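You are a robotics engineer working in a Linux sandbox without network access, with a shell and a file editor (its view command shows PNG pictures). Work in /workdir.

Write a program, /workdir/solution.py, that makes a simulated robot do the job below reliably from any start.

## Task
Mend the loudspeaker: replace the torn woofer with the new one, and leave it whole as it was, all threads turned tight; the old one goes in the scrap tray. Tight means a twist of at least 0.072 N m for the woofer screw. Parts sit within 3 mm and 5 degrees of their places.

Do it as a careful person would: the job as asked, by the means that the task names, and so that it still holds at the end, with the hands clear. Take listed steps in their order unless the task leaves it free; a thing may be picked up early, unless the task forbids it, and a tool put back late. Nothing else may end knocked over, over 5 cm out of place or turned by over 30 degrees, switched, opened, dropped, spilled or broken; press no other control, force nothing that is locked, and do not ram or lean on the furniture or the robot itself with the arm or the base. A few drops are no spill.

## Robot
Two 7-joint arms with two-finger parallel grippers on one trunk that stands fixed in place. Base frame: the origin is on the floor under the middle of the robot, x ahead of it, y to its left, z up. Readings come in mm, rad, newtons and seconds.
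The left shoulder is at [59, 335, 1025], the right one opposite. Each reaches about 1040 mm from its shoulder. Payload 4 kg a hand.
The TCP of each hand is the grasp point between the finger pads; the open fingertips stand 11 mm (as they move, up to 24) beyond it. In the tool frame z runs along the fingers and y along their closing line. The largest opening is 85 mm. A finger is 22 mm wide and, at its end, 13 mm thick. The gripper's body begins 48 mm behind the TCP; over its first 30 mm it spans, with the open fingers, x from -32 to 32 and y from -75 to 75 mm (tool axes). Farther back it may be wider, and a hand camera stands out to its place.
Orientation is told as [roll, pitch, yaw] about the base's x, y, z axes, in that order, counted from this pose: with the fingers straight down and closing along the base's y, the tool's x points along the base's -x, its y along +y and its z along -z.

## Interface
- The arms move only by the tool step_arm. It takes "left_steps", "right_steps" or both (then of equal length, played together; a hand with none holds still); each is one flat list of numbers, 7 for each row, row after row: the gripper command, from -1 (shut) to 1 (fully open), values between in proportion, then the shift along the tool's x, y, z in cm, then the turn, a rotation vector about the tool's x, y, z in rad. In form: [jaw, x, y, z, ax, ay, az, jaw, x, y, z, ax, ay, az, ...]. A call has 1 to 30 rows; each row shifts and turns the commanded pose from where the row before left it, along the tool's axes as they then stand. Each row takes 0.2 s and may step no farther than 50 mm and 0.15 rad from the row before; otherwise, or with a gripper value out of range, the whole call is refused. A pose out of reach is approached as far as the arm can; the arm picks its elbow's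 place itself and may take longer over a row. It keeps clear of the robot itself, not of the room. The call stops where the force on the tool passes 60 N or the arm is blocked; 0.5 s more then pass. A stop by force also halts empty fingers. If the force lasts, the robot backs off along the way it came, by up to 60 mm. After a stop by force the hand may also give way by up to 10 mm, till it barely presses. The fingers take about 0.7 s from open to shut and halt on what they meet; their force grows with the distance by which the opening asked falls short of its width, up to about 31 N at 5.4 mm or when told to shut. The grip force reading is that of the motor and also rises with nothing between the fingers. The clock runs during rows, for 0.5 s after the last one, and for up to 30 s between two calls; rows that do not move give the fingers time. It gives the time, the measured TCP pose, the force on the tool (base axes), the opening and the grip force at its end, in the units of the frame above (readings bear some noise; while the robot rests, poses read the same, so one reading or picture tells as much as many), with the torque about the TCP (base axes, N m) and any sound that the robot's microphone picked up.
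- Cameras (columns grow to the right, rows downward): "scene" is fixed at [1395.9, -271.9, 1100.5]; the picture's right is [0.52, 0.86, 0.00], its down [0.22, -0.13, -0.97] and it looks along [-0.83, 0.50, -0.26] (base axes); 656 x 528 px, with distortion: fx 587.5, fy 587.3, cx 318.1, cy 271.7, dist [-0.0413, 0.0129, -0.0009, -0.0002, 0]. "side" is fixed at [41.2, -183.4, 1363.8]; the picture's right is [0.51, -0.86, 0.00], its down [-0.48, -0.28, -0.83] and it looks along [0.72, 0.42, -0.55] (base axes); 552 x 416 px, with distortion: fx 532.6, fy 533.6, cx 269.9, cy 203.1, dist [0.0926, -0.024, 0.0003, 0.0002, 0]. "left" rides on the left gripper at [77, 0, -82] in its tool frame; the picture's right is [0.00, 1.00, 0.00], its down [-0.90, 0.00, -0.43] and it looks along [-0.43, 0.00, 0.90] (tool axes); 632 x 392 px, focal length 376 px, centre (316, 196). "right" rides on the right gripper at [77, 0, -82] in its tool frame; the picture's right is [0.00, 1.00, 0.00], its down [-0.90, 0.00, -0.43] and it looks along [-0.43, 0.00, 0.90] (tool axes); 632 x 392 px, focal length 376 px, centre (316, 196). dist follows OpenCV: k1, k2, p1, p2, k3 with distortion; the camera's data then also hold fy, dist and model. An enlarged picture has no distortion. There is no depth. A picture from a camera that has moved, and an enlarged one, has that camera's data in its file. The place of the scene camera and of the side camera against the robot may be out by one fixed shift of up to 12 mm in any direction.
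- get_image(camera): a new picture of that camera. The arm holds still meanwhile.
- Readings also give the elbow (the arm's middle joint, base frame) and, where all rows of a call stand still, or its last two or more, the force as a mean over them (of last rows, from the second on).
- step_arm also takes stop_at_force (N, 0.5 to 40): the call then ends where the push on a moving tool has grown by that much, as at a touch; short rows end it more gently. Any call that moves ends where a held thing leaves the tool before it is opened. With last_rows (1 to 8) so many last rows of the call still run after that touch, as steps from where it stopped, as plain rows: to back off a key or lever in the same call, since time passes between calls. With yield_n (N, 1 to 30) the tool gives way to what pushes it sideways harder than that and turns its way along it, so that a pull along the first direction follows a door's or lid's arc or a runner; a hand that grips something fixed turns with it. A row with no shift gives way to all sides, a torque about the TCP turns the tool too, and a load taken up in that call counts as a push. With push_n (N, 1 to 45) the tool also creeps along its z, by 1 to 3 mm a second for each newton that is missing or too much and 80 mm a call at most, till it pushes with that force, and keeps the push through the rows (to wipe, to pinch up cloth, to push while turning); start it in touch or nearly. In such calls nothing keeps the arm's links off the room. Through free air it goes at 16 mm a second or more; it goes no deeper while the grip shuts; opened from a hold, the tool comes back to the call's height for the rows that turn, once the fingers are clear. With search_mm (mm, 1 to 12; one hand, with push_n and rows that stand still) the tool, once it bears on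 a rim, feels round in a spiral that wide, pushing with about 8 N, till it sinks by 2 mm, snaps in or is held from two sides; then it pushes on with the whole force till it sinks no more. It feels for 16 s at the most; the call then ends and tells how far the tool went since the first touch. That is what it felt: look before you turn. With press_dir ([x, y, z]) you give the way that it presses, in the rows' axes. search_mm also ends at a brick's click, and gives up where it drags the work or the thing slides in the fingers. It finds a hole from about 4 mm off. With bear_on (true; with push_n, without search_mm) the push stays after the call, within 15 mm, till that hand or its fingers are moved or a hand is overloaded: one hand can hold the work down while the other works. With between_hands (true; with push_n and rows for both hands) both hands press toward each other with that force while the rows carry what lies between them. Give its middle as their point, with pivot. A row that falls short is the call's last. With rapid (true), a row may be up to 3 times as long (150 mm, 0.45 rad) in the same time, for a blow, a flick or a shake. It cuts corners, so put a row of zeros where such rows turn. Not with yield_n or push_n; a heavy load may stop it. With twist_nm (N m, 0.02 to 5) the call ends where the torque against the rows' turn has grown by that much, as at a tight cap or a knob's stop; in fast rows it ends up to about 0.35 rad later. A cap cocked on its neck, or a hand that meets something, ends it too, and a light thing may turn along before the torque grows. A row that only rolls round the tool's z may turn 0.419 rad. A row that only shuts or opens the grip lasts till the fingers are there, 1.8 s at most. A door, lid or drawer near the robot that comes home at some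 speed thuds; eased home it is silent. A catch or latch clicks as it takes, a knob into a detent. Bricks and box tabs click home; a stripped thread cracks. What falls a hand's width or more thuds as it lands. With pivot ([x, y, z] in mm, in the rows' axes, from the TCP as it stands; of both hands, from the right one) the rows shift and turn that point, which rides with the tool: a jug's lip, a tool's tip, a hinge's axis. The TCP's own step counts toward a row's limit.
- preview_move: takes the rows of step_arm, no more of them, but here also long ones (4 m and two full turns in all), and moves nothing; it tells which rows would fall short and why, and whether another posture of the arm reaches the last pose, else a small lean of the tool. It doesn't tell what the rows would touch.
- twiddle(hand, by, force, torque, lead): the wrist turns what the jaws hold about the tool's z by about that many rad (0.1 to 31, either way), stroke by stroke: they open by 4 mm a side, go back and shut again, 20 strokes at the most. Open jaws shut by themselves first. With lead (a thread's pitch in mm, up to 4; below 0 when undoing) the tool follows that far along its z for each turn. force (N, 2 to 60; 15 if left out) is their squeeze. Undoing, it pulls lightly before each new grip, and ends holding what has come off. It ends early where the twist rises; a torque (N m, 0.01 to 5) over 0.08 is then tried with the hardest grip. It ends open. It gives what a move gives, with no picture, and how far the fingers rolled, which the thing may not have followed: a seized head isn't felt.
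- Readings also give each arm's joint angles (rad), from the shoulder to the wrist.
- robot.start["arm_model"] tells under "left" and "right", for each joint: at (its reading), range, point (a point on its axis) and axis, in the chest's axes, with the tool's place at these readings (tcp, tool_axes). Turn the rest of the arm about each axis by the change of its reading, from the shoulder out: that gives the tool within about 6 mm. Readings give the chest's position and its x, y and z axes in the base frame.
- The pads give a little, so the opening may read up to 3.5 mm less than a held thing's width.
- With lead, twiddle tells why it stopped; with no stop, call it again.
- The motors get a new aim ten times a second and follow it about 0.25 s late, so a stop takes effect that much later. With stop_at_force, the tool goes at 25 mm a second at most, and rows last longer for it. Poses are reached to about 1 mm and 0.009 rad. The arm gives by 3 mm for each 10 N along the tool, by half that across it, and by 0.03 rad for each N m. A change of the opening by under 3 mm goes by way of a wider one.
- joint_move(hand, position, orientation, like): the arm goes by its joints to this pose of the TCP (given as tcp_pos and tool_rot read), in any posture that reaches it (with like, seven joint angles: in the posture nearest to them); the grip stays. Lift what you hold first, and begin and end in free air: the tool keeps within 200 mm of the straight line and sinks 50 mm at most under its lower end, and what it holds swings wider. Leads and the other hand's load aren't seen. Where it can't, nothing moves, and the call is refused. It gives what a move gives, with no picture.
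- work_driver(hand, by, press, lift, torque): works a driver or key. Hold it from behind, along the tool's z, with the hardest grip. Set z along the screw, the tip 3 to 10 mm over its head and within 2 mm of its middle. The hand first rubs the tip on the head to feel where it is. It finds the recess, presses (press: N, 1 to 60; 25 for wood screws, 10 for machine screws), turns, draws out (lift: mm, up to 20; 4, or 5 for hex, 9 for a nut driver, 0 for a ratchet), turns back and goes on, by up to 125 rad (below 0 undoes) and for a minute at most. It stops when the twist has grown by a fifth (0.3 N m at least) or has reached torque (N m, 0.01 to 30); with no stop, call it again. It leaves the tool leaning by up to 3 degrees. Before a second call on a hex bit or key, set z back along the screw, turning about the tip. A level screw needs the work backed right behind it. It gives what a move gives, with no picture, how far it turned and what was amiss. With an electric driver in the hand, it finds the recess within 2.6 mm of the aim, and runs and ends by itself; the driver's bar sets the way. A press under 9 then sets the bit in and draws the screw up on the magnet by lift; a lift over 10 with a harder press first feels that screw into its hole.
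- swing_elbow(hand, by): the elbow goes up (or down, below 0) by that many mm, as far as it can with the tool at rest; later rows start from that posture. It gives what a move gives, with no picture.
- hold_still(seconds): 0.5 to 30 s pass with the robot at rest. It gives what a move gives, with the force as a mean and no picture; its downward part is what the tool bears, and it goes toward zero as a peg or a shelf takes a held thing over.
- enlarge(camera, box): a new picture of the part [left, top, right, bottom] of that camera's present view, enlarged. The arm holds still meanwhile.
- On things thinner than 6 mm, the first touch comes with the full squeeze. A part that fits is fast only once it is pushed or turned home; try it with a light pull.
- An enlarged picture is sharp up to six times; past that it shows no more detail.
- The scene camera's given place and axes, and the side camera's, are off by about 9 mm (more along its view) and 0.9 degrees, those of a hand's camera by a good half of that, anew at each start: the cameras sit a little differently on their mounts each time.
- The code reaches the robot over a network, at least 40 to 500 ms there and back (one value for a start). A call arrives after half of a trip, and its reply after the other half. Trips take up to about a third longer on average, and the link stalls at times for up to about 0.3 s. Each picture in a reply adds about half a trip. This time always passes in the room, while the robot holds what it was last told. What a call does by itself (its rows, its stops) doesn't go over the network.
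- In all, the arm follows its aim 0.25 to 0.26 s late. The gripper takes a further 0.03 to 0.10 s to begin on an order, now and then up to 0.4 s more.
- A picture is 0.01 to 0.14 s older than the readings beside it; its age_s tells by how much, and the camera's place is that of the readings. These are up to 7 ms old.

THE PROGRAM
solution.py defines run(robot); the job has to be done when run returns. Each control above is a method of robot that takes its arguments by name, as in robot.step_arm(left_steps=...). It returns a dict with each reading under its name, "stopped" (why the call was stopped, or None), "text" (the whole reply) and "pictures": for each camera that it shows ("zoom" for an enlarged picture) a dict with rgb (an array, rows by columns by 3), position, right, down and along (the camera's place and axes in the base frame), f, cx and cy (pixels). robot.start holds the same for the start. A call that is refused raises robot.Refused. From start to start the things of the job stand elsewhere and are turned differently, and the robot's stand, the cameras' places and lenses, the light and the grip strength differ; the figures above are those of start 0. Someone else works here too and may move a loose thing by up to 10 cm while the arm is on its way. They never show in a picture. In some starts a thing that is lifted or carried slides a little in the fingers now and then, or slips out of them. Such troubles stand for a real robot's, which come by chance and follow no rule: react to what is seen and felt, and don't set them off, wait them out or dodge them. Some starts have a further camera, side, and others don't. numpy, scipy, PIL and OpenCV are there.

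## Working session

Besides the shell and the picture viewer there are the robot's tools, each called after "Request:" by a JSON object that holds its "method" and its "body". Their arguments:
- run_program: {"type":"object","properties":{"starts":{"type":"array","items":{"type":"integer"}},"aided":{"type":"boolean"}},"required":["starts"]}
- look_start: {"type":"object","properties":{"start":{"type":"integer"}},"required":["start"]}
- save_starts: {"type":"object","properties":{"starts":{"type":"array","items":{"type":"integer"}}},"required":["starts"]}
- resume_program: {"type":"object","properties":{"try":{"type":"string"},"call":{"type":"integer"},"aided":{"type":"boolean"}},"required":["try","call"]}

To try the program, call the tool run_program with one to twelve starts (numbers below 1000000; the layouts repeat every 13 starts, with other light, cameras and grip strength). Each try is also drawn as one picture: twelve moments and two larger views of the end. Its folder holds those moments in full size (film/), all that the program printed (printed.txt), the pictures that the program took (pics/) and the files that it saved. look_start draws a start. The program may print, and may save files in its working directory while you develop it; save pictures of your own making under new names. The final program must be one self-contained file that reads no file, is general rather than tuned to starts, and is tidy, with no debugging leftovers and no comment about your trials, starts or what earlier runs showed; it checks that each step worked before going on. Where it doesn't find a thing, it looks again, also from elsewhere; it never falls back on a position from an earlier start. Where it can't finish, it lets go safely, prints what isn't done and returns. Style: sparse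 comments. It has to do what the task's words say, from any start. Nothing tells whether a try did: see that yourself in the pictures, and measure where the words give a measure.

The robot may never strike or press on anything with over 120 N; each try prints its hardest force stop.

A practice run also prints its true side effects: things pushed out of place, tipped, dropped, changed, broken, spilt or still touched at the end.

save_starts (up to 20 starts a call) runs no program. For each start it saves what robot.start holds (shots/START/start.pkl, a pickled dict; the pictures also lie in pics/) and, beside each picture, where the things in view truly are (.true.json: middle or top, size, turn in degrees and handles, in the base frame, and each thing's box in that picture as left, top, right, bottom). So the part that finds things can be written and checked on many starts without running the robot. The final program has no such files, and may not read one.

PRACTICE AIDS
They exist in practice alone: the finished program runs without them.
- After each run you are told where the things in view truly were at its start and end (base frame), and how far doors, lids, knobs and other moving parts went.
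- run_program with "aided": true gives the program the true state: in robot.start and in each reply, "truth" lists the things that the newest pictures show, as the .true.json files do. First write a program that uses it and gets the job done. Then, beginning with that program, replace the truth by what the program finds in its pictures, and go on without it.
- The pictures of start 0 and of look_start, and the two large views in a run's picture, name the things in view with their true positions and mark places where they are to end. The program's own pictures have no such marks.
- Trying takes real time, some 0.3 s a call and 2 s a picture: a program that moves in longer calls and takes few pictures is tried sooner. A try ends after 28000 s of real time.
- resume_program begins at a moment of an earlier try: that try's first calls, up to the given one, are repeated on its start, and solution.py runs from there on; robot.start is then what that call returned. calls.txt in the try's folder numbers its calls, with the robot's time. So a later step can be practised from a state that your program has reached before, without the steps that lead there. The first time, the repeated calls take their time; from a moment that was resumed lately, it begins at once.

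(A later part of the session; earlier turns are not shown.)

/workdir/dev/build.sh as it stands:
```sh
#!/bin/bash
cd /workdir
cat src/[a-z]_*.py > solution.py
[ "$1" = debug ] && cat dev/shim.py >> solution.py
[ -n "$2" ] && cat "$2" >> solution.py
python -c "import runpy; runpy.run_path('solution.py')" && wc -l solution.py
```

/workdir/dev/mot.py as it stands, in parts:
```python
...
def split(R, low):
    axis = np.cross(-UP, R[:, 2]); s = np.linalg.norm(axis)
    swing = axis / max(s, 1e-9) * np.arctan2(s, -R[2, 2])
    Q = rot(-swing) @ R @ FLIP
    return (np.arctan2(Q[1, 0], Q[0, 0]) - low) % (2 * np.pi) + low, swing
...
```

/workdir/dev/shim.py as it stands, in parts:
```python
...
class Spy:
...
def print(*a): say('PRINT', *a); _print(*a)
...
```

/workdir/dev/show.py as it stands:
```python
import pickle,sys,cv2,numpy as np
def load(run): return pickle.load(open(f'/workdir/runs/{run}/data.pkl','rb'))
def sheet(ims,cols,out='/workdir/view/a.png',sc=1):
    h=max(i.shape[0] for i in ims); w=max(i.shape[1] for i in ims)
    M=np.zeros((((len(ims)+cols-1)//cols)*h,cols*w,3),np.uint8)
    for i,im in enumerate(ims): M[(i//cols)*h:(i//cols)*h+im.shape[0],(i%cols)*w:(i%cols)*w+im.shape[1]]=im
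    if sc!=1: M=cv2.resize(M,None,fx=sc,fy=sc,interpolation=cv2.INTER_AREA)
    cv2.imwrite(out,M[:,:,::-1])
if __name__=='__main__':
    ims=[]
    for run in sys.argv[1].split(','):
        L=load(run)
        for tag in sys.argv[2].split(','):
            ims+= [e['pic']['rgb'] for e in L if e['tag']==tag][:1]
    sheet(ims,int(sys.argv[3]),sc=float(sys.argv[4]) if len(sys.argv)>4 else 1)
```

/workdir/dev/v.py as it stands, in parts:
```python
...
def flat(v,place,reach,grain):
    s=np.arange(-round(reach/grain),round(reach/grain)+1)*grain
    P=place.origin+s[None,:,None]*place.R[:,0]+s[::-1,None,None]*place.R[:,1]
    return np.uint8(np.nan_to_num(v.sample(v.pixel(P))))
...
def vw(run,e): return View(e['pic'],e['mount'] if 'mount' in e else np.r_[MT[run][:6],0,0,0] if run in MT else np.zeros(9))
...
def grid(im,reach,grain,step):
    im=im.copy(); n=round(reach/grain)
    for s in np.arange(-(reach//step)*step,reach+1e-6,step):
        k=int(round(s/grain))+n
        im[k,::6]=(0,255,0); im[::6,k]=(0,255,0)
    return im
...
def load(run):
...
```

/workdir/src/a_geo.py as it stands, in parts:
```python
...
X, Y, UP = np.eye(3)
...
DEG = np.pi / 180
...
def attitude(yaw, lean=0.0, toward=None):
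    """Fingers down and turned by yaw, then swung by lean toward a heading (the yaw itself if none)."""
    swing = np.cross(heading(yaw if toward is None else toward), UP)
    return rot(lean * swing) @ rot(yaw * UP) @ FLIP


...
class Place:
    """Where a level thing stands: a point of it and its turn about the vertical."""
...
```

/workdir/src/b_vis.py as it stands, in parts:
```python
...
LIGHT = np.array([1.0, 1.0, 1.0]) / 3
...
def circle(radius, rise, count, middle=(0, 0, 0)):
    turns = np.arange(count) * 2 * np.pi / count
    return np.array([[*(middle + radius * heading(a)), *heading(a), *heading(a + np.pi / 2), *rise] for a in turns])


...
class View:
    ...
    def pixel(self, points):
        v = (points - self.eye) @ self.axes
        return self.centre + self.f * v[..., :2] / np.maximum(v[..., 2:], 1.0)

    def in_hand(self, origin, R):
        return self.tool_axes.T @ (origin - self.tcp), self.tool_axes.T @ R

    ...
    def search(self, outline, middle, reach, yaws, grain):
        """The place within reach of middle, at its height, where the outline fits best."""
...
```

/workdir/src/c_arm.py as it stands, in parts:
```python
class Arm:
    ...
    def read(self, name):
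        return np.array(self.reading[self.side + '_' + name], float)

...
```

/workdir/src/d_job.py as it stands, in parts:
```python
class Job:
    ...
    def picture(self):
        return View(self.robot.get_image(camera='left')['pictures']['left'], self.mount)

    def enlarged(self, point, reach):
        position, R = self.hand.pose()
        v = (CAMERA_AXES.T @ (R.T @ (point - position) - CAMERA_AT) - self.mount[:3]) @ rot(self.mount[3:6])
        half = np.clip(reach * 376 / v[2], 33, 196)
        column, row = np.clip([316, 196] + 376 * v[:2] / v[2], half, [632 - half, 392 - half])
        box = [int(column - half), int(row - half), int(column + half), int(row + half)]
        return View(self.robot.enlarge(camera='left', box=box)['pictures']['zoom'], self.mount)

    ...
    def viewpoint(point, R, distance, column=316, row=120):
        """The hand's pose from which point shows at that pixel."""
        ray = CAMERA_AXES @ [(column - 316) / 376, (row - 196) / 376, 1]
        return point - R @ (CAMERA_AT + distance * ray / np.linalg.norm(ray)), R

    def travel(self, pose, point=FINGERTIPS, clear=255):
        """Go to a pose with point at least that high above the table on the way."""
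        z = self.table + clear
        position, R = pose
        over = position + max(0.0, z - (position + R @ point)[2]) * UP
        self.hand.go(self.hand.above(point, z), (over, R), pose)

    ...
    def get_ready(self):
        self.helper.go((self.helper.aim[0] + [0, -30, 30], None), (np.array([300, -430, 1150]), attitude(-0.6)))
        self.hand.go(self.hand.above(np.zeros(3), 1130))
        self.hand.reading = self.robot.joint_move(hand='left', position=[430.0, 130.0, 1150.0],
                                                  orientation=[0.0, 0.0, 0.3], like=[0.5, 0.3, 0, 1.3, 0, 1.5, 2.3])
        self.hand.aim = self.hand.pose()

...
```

```bash
cd /workdir && cat > /tmp/a.py <<'E'
exec(open('/workdir/dev/v.py').read())
L=load('021_start0'); by={e['n']:e for e in L}
ims=[by[n]['pic']['rgb'] for n in (94,100,109,166,179,184,186,201,204,217,227,239)]
sheet(ims,3,sc=0.85)
E
python /tmp/a.py
```

```text
(no output)
```

View /workdir/view/a.png

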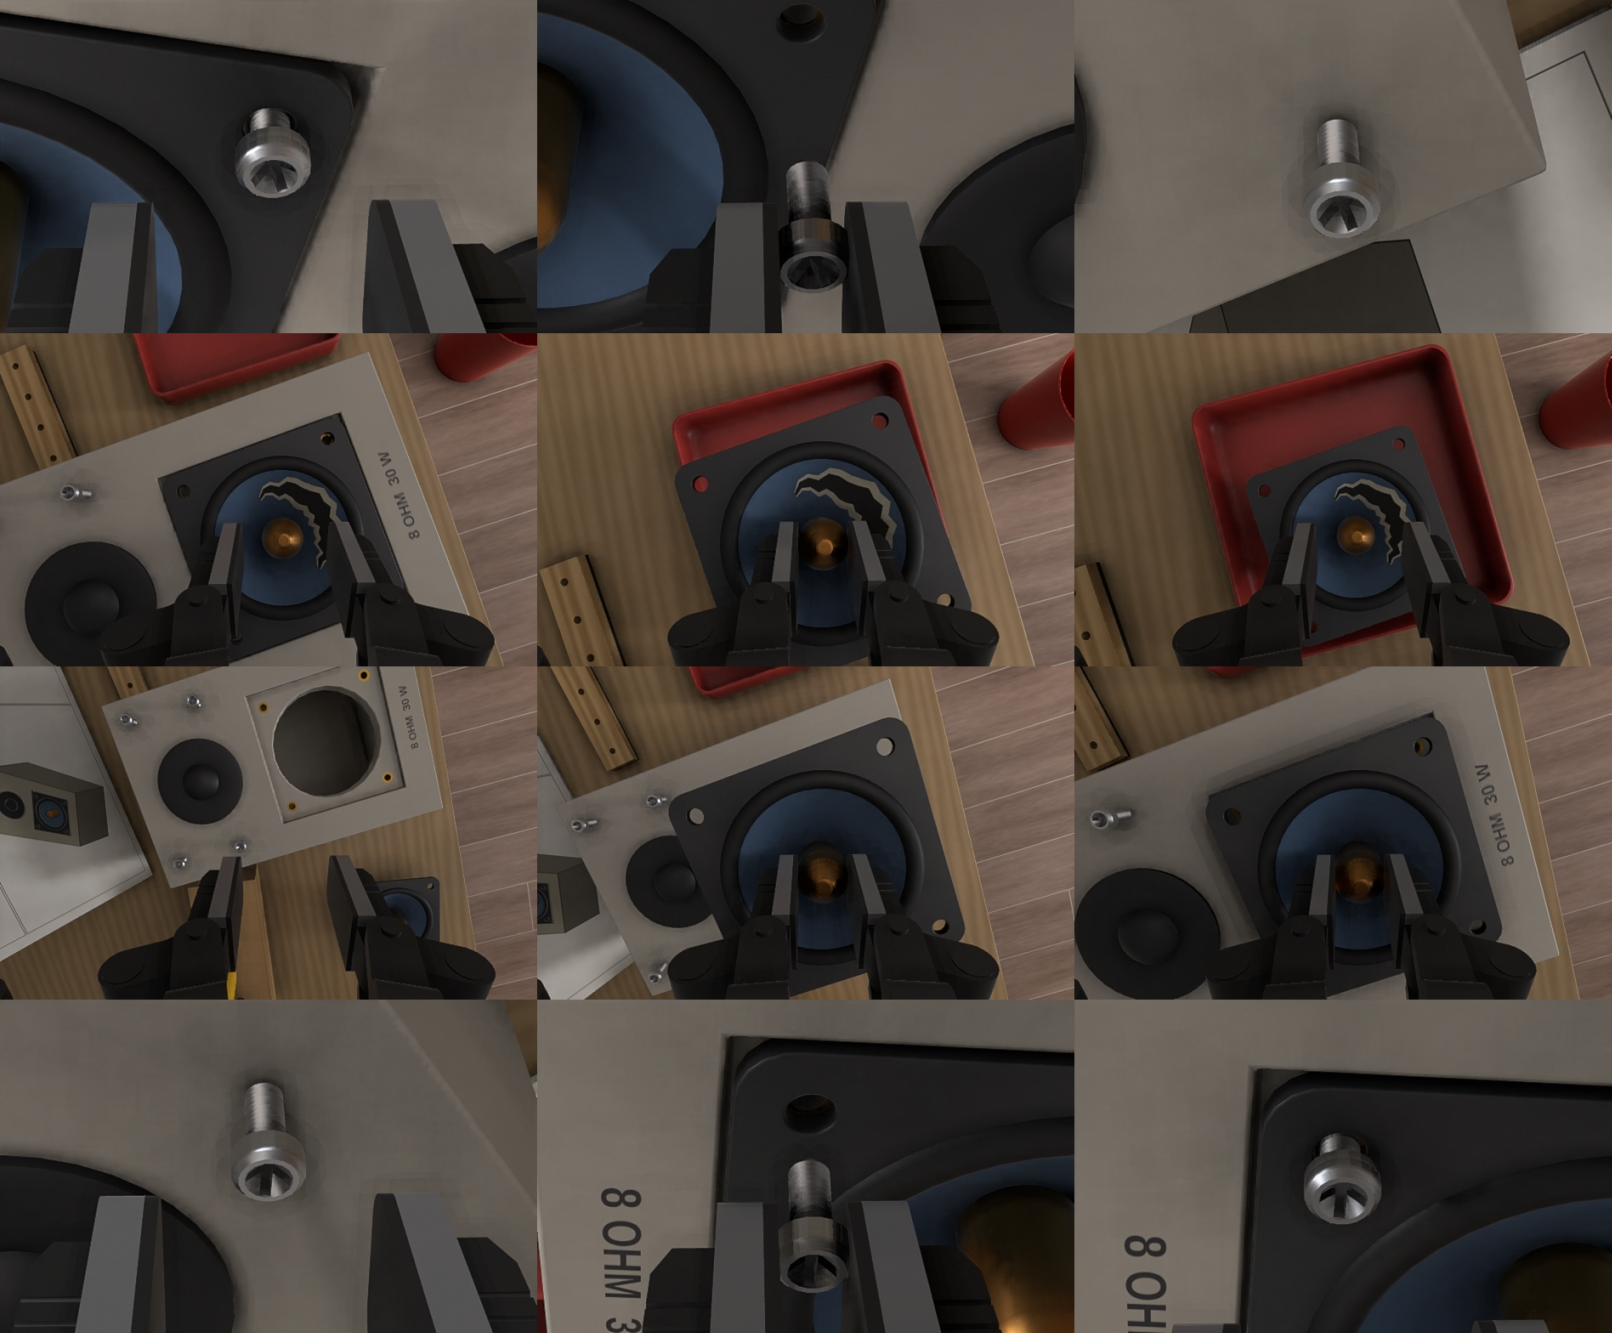

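```bash
cd /workdir && cat > /tmp/a.py <<'E'
exec(open('/workdir/dev/v.py').read())
ims=[]
for run in ('021_start0','021_start1'):
  L=load(run)
  for e in L:
    if e['kind']!='enlarge' or 'screw' not in e['tag']: continue
    v=vw('',e); sc=[t for t in e['truth'] if t['name']=='woofer screw']
    if not sc: continue
    t=min(sc,key=lambda t:np.linalg.norm(v.pixel(np.array(t['centre']))-v.centre))
    c=np.array(t['centre'])+8*UP
    R=v.tool_axes; yaw=np.arctan2(R[1,1],R[0,1])-np.pi/2
    ims.append(grid(flat(v,Place(c,yaw),9,0.1),9,0.1,3))
print(len(ims)); sheet(ims,9,sc=1)
E
python /tmp/a.py; cp view/a.png view/b.png; ls runs/021_start0 runs/021_start0/film shots | head -60; python - <<'E'
import json,glob
for f in sorted(glob.glob('/workdir/shots/*/pics/*scene.true.json')):
    t=json.load(open(f)); t=t if isinstance(t,list) else t.get('things',t)
    print(f.split('/')[3],[(x['name'],x.get('yaw')) for x in t if x['name'] in('new woofer','torn woofer')])
E
```

```text
41
runs/021_start0:
calls.txt
data.pkl
film
film.png
log.txt
pics
printed.txt
solution.py

runs/021_start0/film:
00_0s.png
01_25s.png
02_61s.png
03_99s.png
04_128s.png
05_166s.png
06_207s.png
07_262s.png
08_327s.png
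09_455s.png
10_565s.png
11_675s.png

shots:
0
1
10
11
12
2
3
4
5
6
7
8
9
0 [('new woofer', -99.0), ('torn woofer', 2.0)]
1 [('new woofer', 90.0), ('torn woofer', 2.0)]
10 [('new woofer', -70.0), ('torn woofer', 10.0)]
11 [('new woofer', 40.0), ('torn woofer', 6.0)]
12 [('new woofer', -173.0), ('torn woofer', -5.0)]
2 [('new woofer', 150.0), ('torn woofer', 3.0)]
3 [('new woofer', -152.0), ('torn woofer', 0.0)]
4 [('new woofer', -136.0), ('torn woofer', -10.0)]
5 [('new woofer', -56.0), ('torn woofer', -2.0)]
6 [('new woofer', -177.0), ('torn woofer', 0.0)]
7 [('new woofer', -85.0), ('torn woofer', -5.0)]
8 [('new woofer', 174.0), ('torn woofer', -10.0)]
9 [('new woofer', 69.0), ('torn woofer', -5.0)]
```

View /workdir/view/b.png

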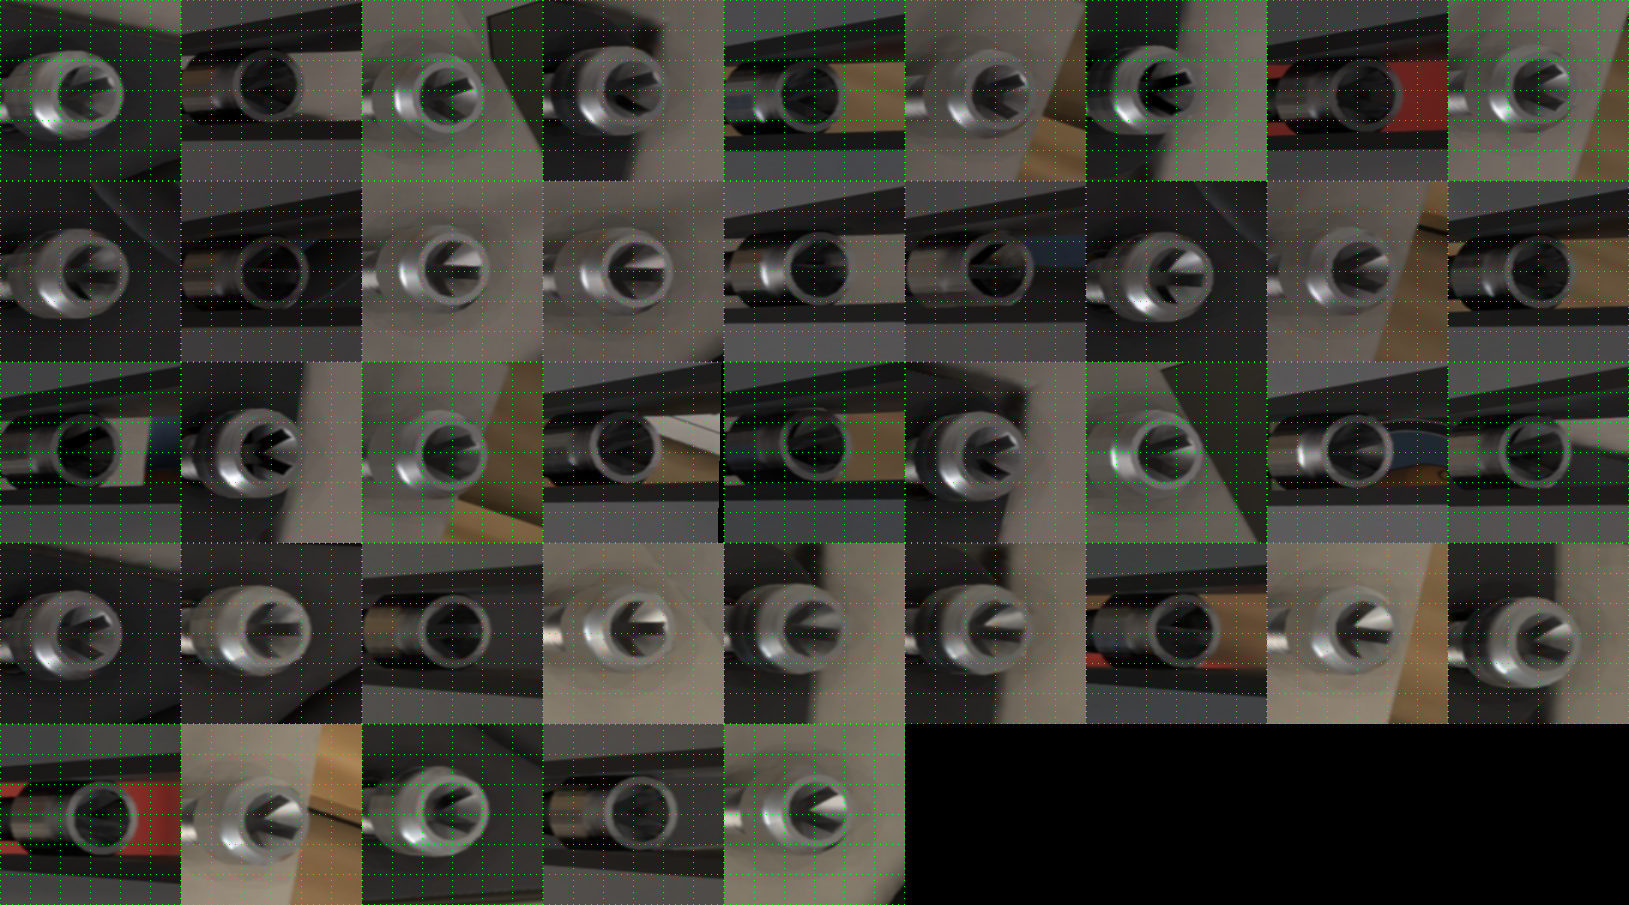

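```bash
cd /workdir && cat > /tmp/look.py <<'E'
def run(robot):
    job = Job(Spy(robot)); job.get_ready()
    T = {t['name']: t for t in robot.start['truth']}
    def box(name):
        return T[name]
    w = np.array(T['new woofer']['centre'])
    for k, yaw in enumerate((0.0, 1.3, 2.5)):
        R = attitude(yaw, 25 * DEG)
        job.travel(job.viewpoint(w, R, 300, 316, 150)); v = job.enlarged(w, 70)
        cv2.imwrite(f'w{k}.png', v.picture['rgb'][:, :, ::-1])
    l = np.array([816., 370, 873])
    job.travel(job.viewpoint(l, attitude(0.1, 40 * DEG), 380, 316, 130)); v = job.enlarged(l, 170); cv2.imwrite('l0.png', v.picture['rgb'][:, :, ::-1])
    for k, d in enumerate(([0, 70, 60], [0, -70, 60], [0, 70, -60], [0, -70, -60])):
        v = job.enlarged(l + d, 60); cv2.imwrite(f'l{k+1}.png', v.picture['rgb'][:, :, ::-1])
E
dev/build.sh debug /tmp/look.py
```

```text
961 solution.py
```

Request:
{"method": "run_program", "body": {"starts": [1], "aided": true}}

```text
start 1: the program crashed; ended at 17 s after 9 calls; force stops 0; side effects: none; picture: runs/022_start1/film.png
truly, at the start (base frame, mm): spare loudspeaker middle [634.0, 93.0, 806.0], turned 2.0 degrees; new woofer middle [437.0, -4.0, 773.0], turned 90.0 degrees; woofer screw middle [597.0, 13.0, 867.0], turned 2.0 degrees; woofer screw middle [595.0, 91.0, 867.0], turned 2.0 degrees; woofer screw middle [675.0, 15.0, 867.0], turned 2.0 degrees; woofer screw middle [673.0, 93.0, 867.0], turned 2.0 degrees; torn woofer middle [635.0, 53.0, 853.0], turned 2.0 degrees; scrap tray top [835.0, 25.0, 744.0], turned 0.0 degrees; cross screwdriver middle [445.0, 238.0, 841.0], turned 5.0 degrees; electric cross screwdriver middle [362.0, 232.0, 899.0], turned 5.0 degrees; way bar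 (green end pushed in: it drives in; red: o middle [361.0, 237.0, 848.0], slid to -5.0 (shut -5.0, open 5.0); electric cross screwdriver shaft middle [362.0, 231.0, 795.0], turned to -0.0 degrees (shut 0.0, open 360.0); tool block middle [404.0, 235.0, 775.0], turned 5.0 degrees; leaflet middle [816.0, 370.0, 873.0], turned -6.0 degrees
truly, at the end (base frame, mm): spare loudspeaker middle [634.0, 93.0, 806.0], turned 2.0 degrees; new woofer middle [437.0, -4.0, 773.0], turned 90.0 degrees; woofer screw middle [597.0, 13.0, 867.0], turned 2.0 degrees; woofer screw middle [595.0, 91.0, 867.0], turned 2.0 degrees; woofer screw middle [675.0, 15.0, 867.0], turned 2.0 degrees; woofer screw middle [673.0, 93.0, 867.0], turned 2.0 degrees; torn woofer middle [635.0, 53.0, 853.0], turned 2.0 degrees; scrap tray top [835.0, 25.0, 744.0], turned 0.0 degrees; electric cross screwdriver middle [362.0, 232.0, 899.0], turned 5.0 degrees; cross screwdriver middle [445.0, 238.0, 841.0], turned 5.0 degrees; way bar (green end pushed in: it drives in; red: o middle [361.0, 237.0, 848.0], slid to -5.0 (shut -5.0, open 5.0); electric cross screwdriver shaft middle [362.0, 231.0, 795.0], turned to -0.0 degrees (shut 0.0, open 360.0); tool block middle [404.0, 235.0, 775.0], turned 5.0 degrees
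truly, parts that move: way bar (green end pushed in: it drives in; red: o slides from -5 (shut) to 5 (open) mm: -5 at the start, -5 to -5 on the way, -5 at the end; electric cross screwdriver shaft turns from 0 (shut) to 360 (open) degrees: -0 at the start, -0 to -0 on the way, -0 at the end
Traceback (most recent call last):
  File "solution.py", line 956, in run
    job.travel(job.viewpoint(w, R, 300, 316, 150)); v = job.enlarged(w, 70)
    ~~~~~~~~~~^^^^^^^^^^^^^^^^^^^^^^^^^^^^^^^^^^^^
  File "solution.py", line 394, in travel
    self.hand.go(self.hand.above(point, z), (over, R), pose)
    ~~~~~~~~~~~~^^^^^^^^^^^^^^^^^^^^^^^^^^^^^^^^^^^^^^^^^^^^
  File "solution.py", line 311, in go
    raise Trouble(f'the {self.side} arm did not get there: {stopped}')
<run_path>.Trouble: the left arm did not get there: out of reach
```

```bash
cd /workdir && sed -i 's/(0.0, 1.3, 2.5)/(0.0, 1.3)/' /tmp/look.py && dev/build.sh debug /tmp/look.py
```

```text
961 solution.py
```

Request:
{"method": "run_program", "body": {"starts": [1], "aided": true}}

```text
start 1: the program ran to its end; ended at 19 s after 13 calls; force stops 0; side effects: none; picture: runs/023_start1/film.png
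truly, at the start (base frame, mm): spare loudspeaker middle [634.0, 93.0, 806.0], turned 2.0 degrees; new woofer middle [437.0, -4.0, 773.0], turned 90.0 degrees; woofer screw middle [597.0, 13.0, 867.0], turned 2.0 degrees; woofer screw middle [595.0, 91.0, 867.0], turned 2.0 degrees; woofer screw middle [675.0, 15.0, 867.0], turned 2.0 degrees; woofer screw middle [673.0, 93.0, 867.0], turned 2.0 degrees; torn woofer middle [635.0, 53.0, 853.0], turned 2.0 degrees; scrap tray top [835.0, 25.0, 744.0], turned 0.0 degrees; cross screwdriver middle [445.0, 238.0, 841.0], turned 5.0 degrees; electric cross screwdriver middle [362.0, 232.0, 899.0], turned 5.0 degrees; way bar (green end pushed in: it drives in; red: o middle [361.0, 237.0, 848.0], slid to -5.0 (shut -5.0, open 5.0); electric cross screwdriver shaft middle [362.0, 231.0, 795.0], turned to -0.0 degrees (shut 0.0, open 360.0); tool block middle [404.0, 235.0, 775.0], turned 5.0 degrees; leaflet middle [816.0, 370.0, 873.0], turned -6.0 degrees
truly, at the end (base frame, mm): spare loudspeaker middle [634.0, 93.0, 806.0], turned 2.0 degrees; new woofer middle [437.0, -4.0, 773.0], turned 90.0 degrees; woofer screw middle [597.0, 13.0, 867.0], turned 2.0 degrees; woofer screw middle [595.0, 91.0, 867.0], turned 2.0 degrees; woofer screw middle [675.0, 15.0, 867.0], turned 2.0 degrees; woofer screw middle [673.0, 93.0, 867.0], turned 2.0 degrees; torn woofer middle [635.0, 53.0, 853.0], turned 2.0 degrees; scrap tray top [835.0, 25.0, 744.0], turned 0.0 degrees; cross screwdriver middle [445.0, 238.0, 841.0], turned 5.0 degrees; leaflet middle [816.0, 370.0, 873.0], turned -6.0 degrees; electric cross screwdriver middle [362.0, 232.0, 899.0], turned 5.0 degrees; way bar (green end pushed in: it drives in;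 red: o middle [361.0, 237.0, 848.0], slid to -5.0 (shut -5.0, open 5.0); tool block middle [404.0, 235.0, 775.0], turned 5.0 degrees; electric cross screwdriver shaft middle [362.0, 231.0, 795.0], turned to -0.0 degrees (shut 0.0, open 360.0); screw stand middle [855.0, 183.0, 746.0], turned -7.0 degrees
truly, parts that move: way bar (green end pushed in: it drives in; red: o slides from -5 (shut) to 5 (open) mm: -5 at the start, -5 to -5 on the way, -5 at the end; electric cross screwdriver shaft turns from 0 (shut) to 360 (open) degrees: -0 at the start, -0 to -0 on the way, -0 at the end
```

```bash
cd /workdir && python - <<'E'
import sys,glob; sys.path.insert(0,'dev')
from show import *
fs=sorted(glob.glob('runs/023_start1/[wl]?.png')); print(fs)
sheet([cv2.imread(f)[::-1,::-1,::-1] for f in fs],3,sc=0.85)
E
```

```text
['runs/023_start1/l0.png', 'runs/023_start1/l1.png', 'runs/023_start1/l2.png', 'runs/023_start1/l3.png', 'runs/023_start1/l4.png', 'runs/023_start1/w0.png', 'runs/023_start1/w1.png']
```

View /workdir/view/a.png

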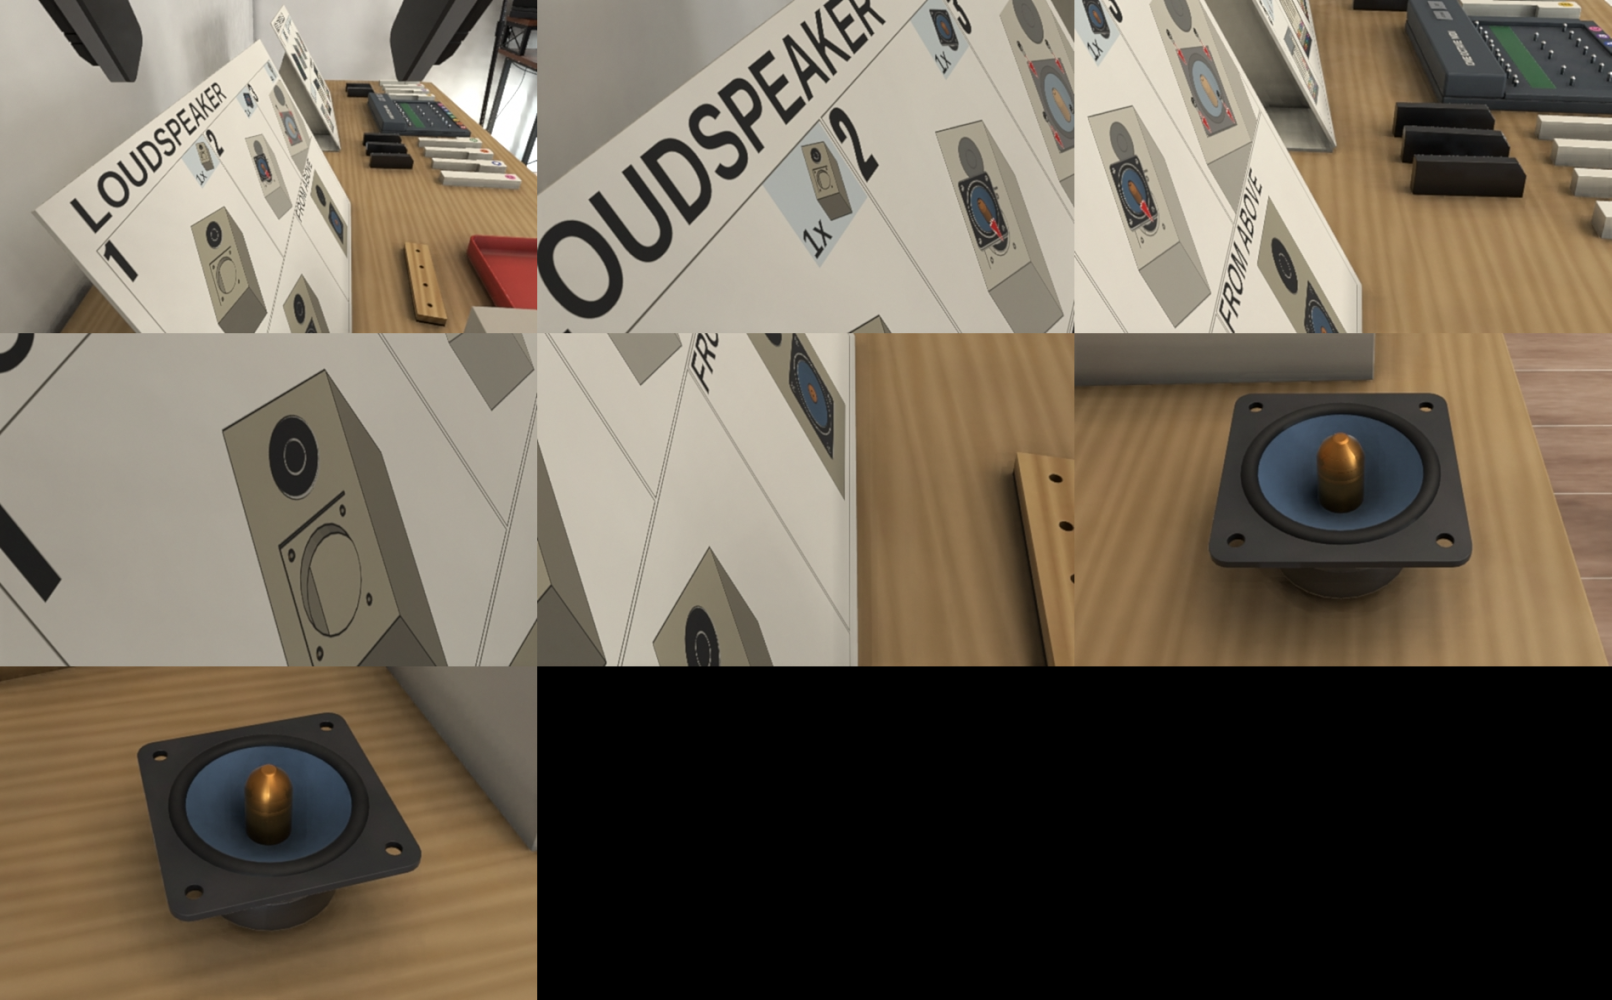

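```bash
cd /workdir && cat > dev/t9.py <<'E'
exec(open('/workdir/dev/v.py').read())
O1=circle(2.85,LIGHT,32); O2=np.vstack([O1,circle(3.55,-LIGHT,16)])
ims=[]
for run in sys.argv[1:]:
  L=load(run)
  for e in L:
    if e['kind']!='enlarge' or 'screw' not in e['tag']: continue
    v=vw('',e); sc=[t for t in e['truth'] if t['name']=='woofer screw']
    if not sc: continue
    t=min(sc,key=lambda t:np.linalg.norm(v.pixel(np.array(t['centre']))-v.centre))
    c=np.array(t['centre'])+8*UP
    out=[]
    for O in (O1,O2):
        p=v.search(O,c,6,[0],0.15); q=v.search(O,c+[11,11,0],4,[0],0.15); out+=[(p.origin-c)[:2],'%.2f'%p.support,'abs %.2f'%q.support]
    print(run[-2:],e['n'],e['tag'][:24].ljust(24),'w%4.1f'%e['read']['left_width'],*out,v.in_hand(p.origin,np.eye(3))[0] if e['read']['left_width']<12 else '')
E
python dev/t9.py 021_start0 021_start1
```

```text
t0 94 park_screw/pick_screw    w24.5 [-0.23 -0.45] 0.88 abs 0.19 [-0.24 -0.45] 0.79 abs 0.12 
t0 100 park_screw/pick_screw    w 9.3 [-0.37  0.37] 0.94 abs 0.16 [-0.41  0.33] 0.88 abs 0.10 [ 4.5  -0.07 16.69]
t0 109 park_screw               w23.5 [ 0.35 -0.68] 0.91 abs 0.12 [ 0.33 -0.7 ] 0.85 abs 0.10 
t0 113 park_screw/pick_screw    w23.5 [-0.08  0.04] 0.88 abs 0.00 [-0.09  0.03] 0.71 abs 0.04 
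t0 120 park_screw/pick_screw    w 9.3 [-0.26 -0.67] 0.91 abs 0.16 [-0.27 -0.67] 0.83 abs 0.12 [ 5.49 -0.04 16.08]
t0 127 park_screw               w23.3 [ 0.57 -0.1 ] 0.84 abs 0.16 [ 0.56 -0.11] 0.69 abs 0.04 
t0 131 park_screw/pick_screw    w23.3 [-0.99 -0.01] 0.78 abs 0.00 [-0.99 -0.01] 0.56 abs 0.04 
t0 137 park_screw/pick_screw    w 8.8 [ 0.9 -0.3] 0.97 abs 0.19 [ 0.9 -0.3] 0.90 abs 0.10 [ 4.36  0.   17.09]
t0 144 park_screw               w24.3 [0.18 0.35] 0.81 abs 0.25 [0.2  0.35] 0.62 abs 0.08 
t0 148 park_screw/pick_screw    w23.4 [ 0.16 -0.11] 0.78 abs 0.34 [ 0.16 -0.13] 0.71 abs 0.27 
t0 154 park_screw/pick_screw    w 8.8 [ 0.08 -0.11] 0.84 abs 0.12 [ 0.06 -0.09] 0.90 abs 0.06 [ 4.41 -0.01 17.31]
t0 160 park_screw               w23.5 [-0.16  0.21] 0.88 abs 0.19 [-0.15  0.16] 0.88 abs 0.15 
t0 217 insert_screw/pick_screw  w23.9 [0.15 0.31] 0.91 abs 0.22 [0.15 0.3 ] 0.90 abs 0.06 
t0 225 insert_screw/pick_screw  w 9.0 [0.02 0.61] 0.97 abs 0.12 [0.  0.6] 0.83 abs 0.10 [ 4.3  -0.   17.06]
t0 227 insert_screw             w 9.0 [0.17 0.28] 0.72 abs 0.06 [0.14 0.24] 0.75 abs 0.04 [ 4.33 -0.06 16.99]
t0 239 insert_screw             w23.7 [ 0.   -0.44] 0.66 abs 0.22 [ 0.1  -0.42] 0.60 abs 0.19 
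t0 243 insert_screw/pick_screw  w23.7 [0.24 0.2 ] 0.88 abs 0.19 [0.21 0.17] 0.69 abs 0.12 
t0 249 insert_screw/pick_screw  w 8.9 [0.24 0.03] 0.94 abs 0.12 [0.15 0.  ] 0.88 abs 0.10 [ 4.46 -0.05 15.88]
t0 251 insert_screw             w 8.9 [-0.48  0.14] 0.91 abs 0.19 [-0.46  0.15] 0.81 abs 0.12 [ 4.6  -0.06 15.56]
t0 259 insert_screw             w23.6 [-0.22 -0.02] 0.75 abs 0.00 [-0.23 -0.03] 0.50 abs 0.00 
t0 263 insert_screw/pick_screw  w23.6 [-0.05 -0.21] 0.91 abs 0.16 [-0.03 -0.22] 0.85 abs 0.15 
t0 270 insert_screw/pick_screw  w 9.0 [-0.9   0.17] 0.97 abs 0.03 [-0.92  0.16] 0.90 abs 0.02 [ 3.39  0.   15.08]
t0 272 insert_screw             w 9.0 [-0.15  1.2 ] 0.62 abs 0.16 [-0.   0.9] 0.81 abs 0.08 [ 2.91  0.16 15.65]
t0 318 insert_screw             w23.8 [-0.35 -0.42] 0.75 abs 0.00 [-0.35 -0.41] 0.56 abs 0.00 
t0 322 insert_screw/pick_screw  w23.8 [-0.37 -0.93] 0.88 abs 0.31 [-0.36 -0.93] 0.85 abs 0.25 
t0 329 insert_screw/pick_screw  w 8.9 [-0.15 -0.01] 1.00 abs 0.06 [-0.15 -0.  ] 0.98 abs 0.04 [ 3.42 -0.03 16.17]
t0 331 insert_screw             w 8.9 [-0.36 -0.04] 0.81 abs 0.16 [-0.36 -0.05] 0.83 abs 0.10 [ 3.77 -0.1  15.69]
t0 336 insert_screw             w23.6 [-0.46 -0.25] 0.72 abs 0.03 [-0.44 -0.24] 0.67 abs 0.04 
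t1 122 park_screw/pick_screw    w23.4 [0.27 0.28] 0.91 abs 0.16 [0.3 0.3] 0.79 abs 0.10 
t1 131 park_screw/pick_screw    w 9.1 [0.17 0.24] 1.00 abs 0.19 [0.15 0.16] 0.98 abs 0.02 [ 3.96 -0.07 16.99]
t1 139 park_screw               w23.6 [-0.01  0.67] 0.81 abs 0.06 [-0.02  0.67] 0.69 abs 0.00 
t1 143 park_screw/pick_screw    w23.6 [-0.23  0.43] 0.91 abs 0.00 [-0.2   0.44] 0.65 abs 0.04 
t1 152 park_screw/pick_screw    w23.8 [0.09 0.46] 0.84 abs 0.22 [0.1  0.46] 0.58 abs 0.12 
t1 161 park_screw/pick_screw    w 8.7 [0.76 0.37] 1.00 abs 0.19 [0.75 0.35] 0.94 abs 0.08 [ 3.93 -0.01 17.04]
t1 167 park_screw               w23.8 [0.51 0.5 ] 0.69 abs 0.16 [0.49 0.49] 0.44 abs 0.10 
t1 171 park_screw/pick_screw    w23.8 [ 0.61 -0.87] 0.91 abs 0.34 [ 0.61 -0.87] 0.73 abs 0.21 
t1 180 park_screw/pick_screw    w 9.2 [ 1.16 -0.35] 1.00 abs 0.19 [ 1.2 -0.3] 0.94 abs 0.12 [ 3.93  0.05 17.21]
t1 187 park_screw               w23.9 [ 0.16 -0.67] 0.72 abs 0.19 [ 0.28 -0.62] 0.54 abs 0.10 
t1 191 park_screw/pick_screw    w23.9 [-0.   0.3] 0.97 abs 0.16 [-0.   0.3] 0.81 abs 0.12 
t1 197 park_screw/pick_screw    w 9.1 [0.73 0.11] 1.00 abs 0.16 [0.75 0.15] 0.98 abs 0.12 [ 3.89  0.03 17.55]
t1 204 park_screw               w23.7 [-0.07  0.45] 0.84 abs 0.25 [-0.07  0.46] 0.71 abs 0.15 
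```

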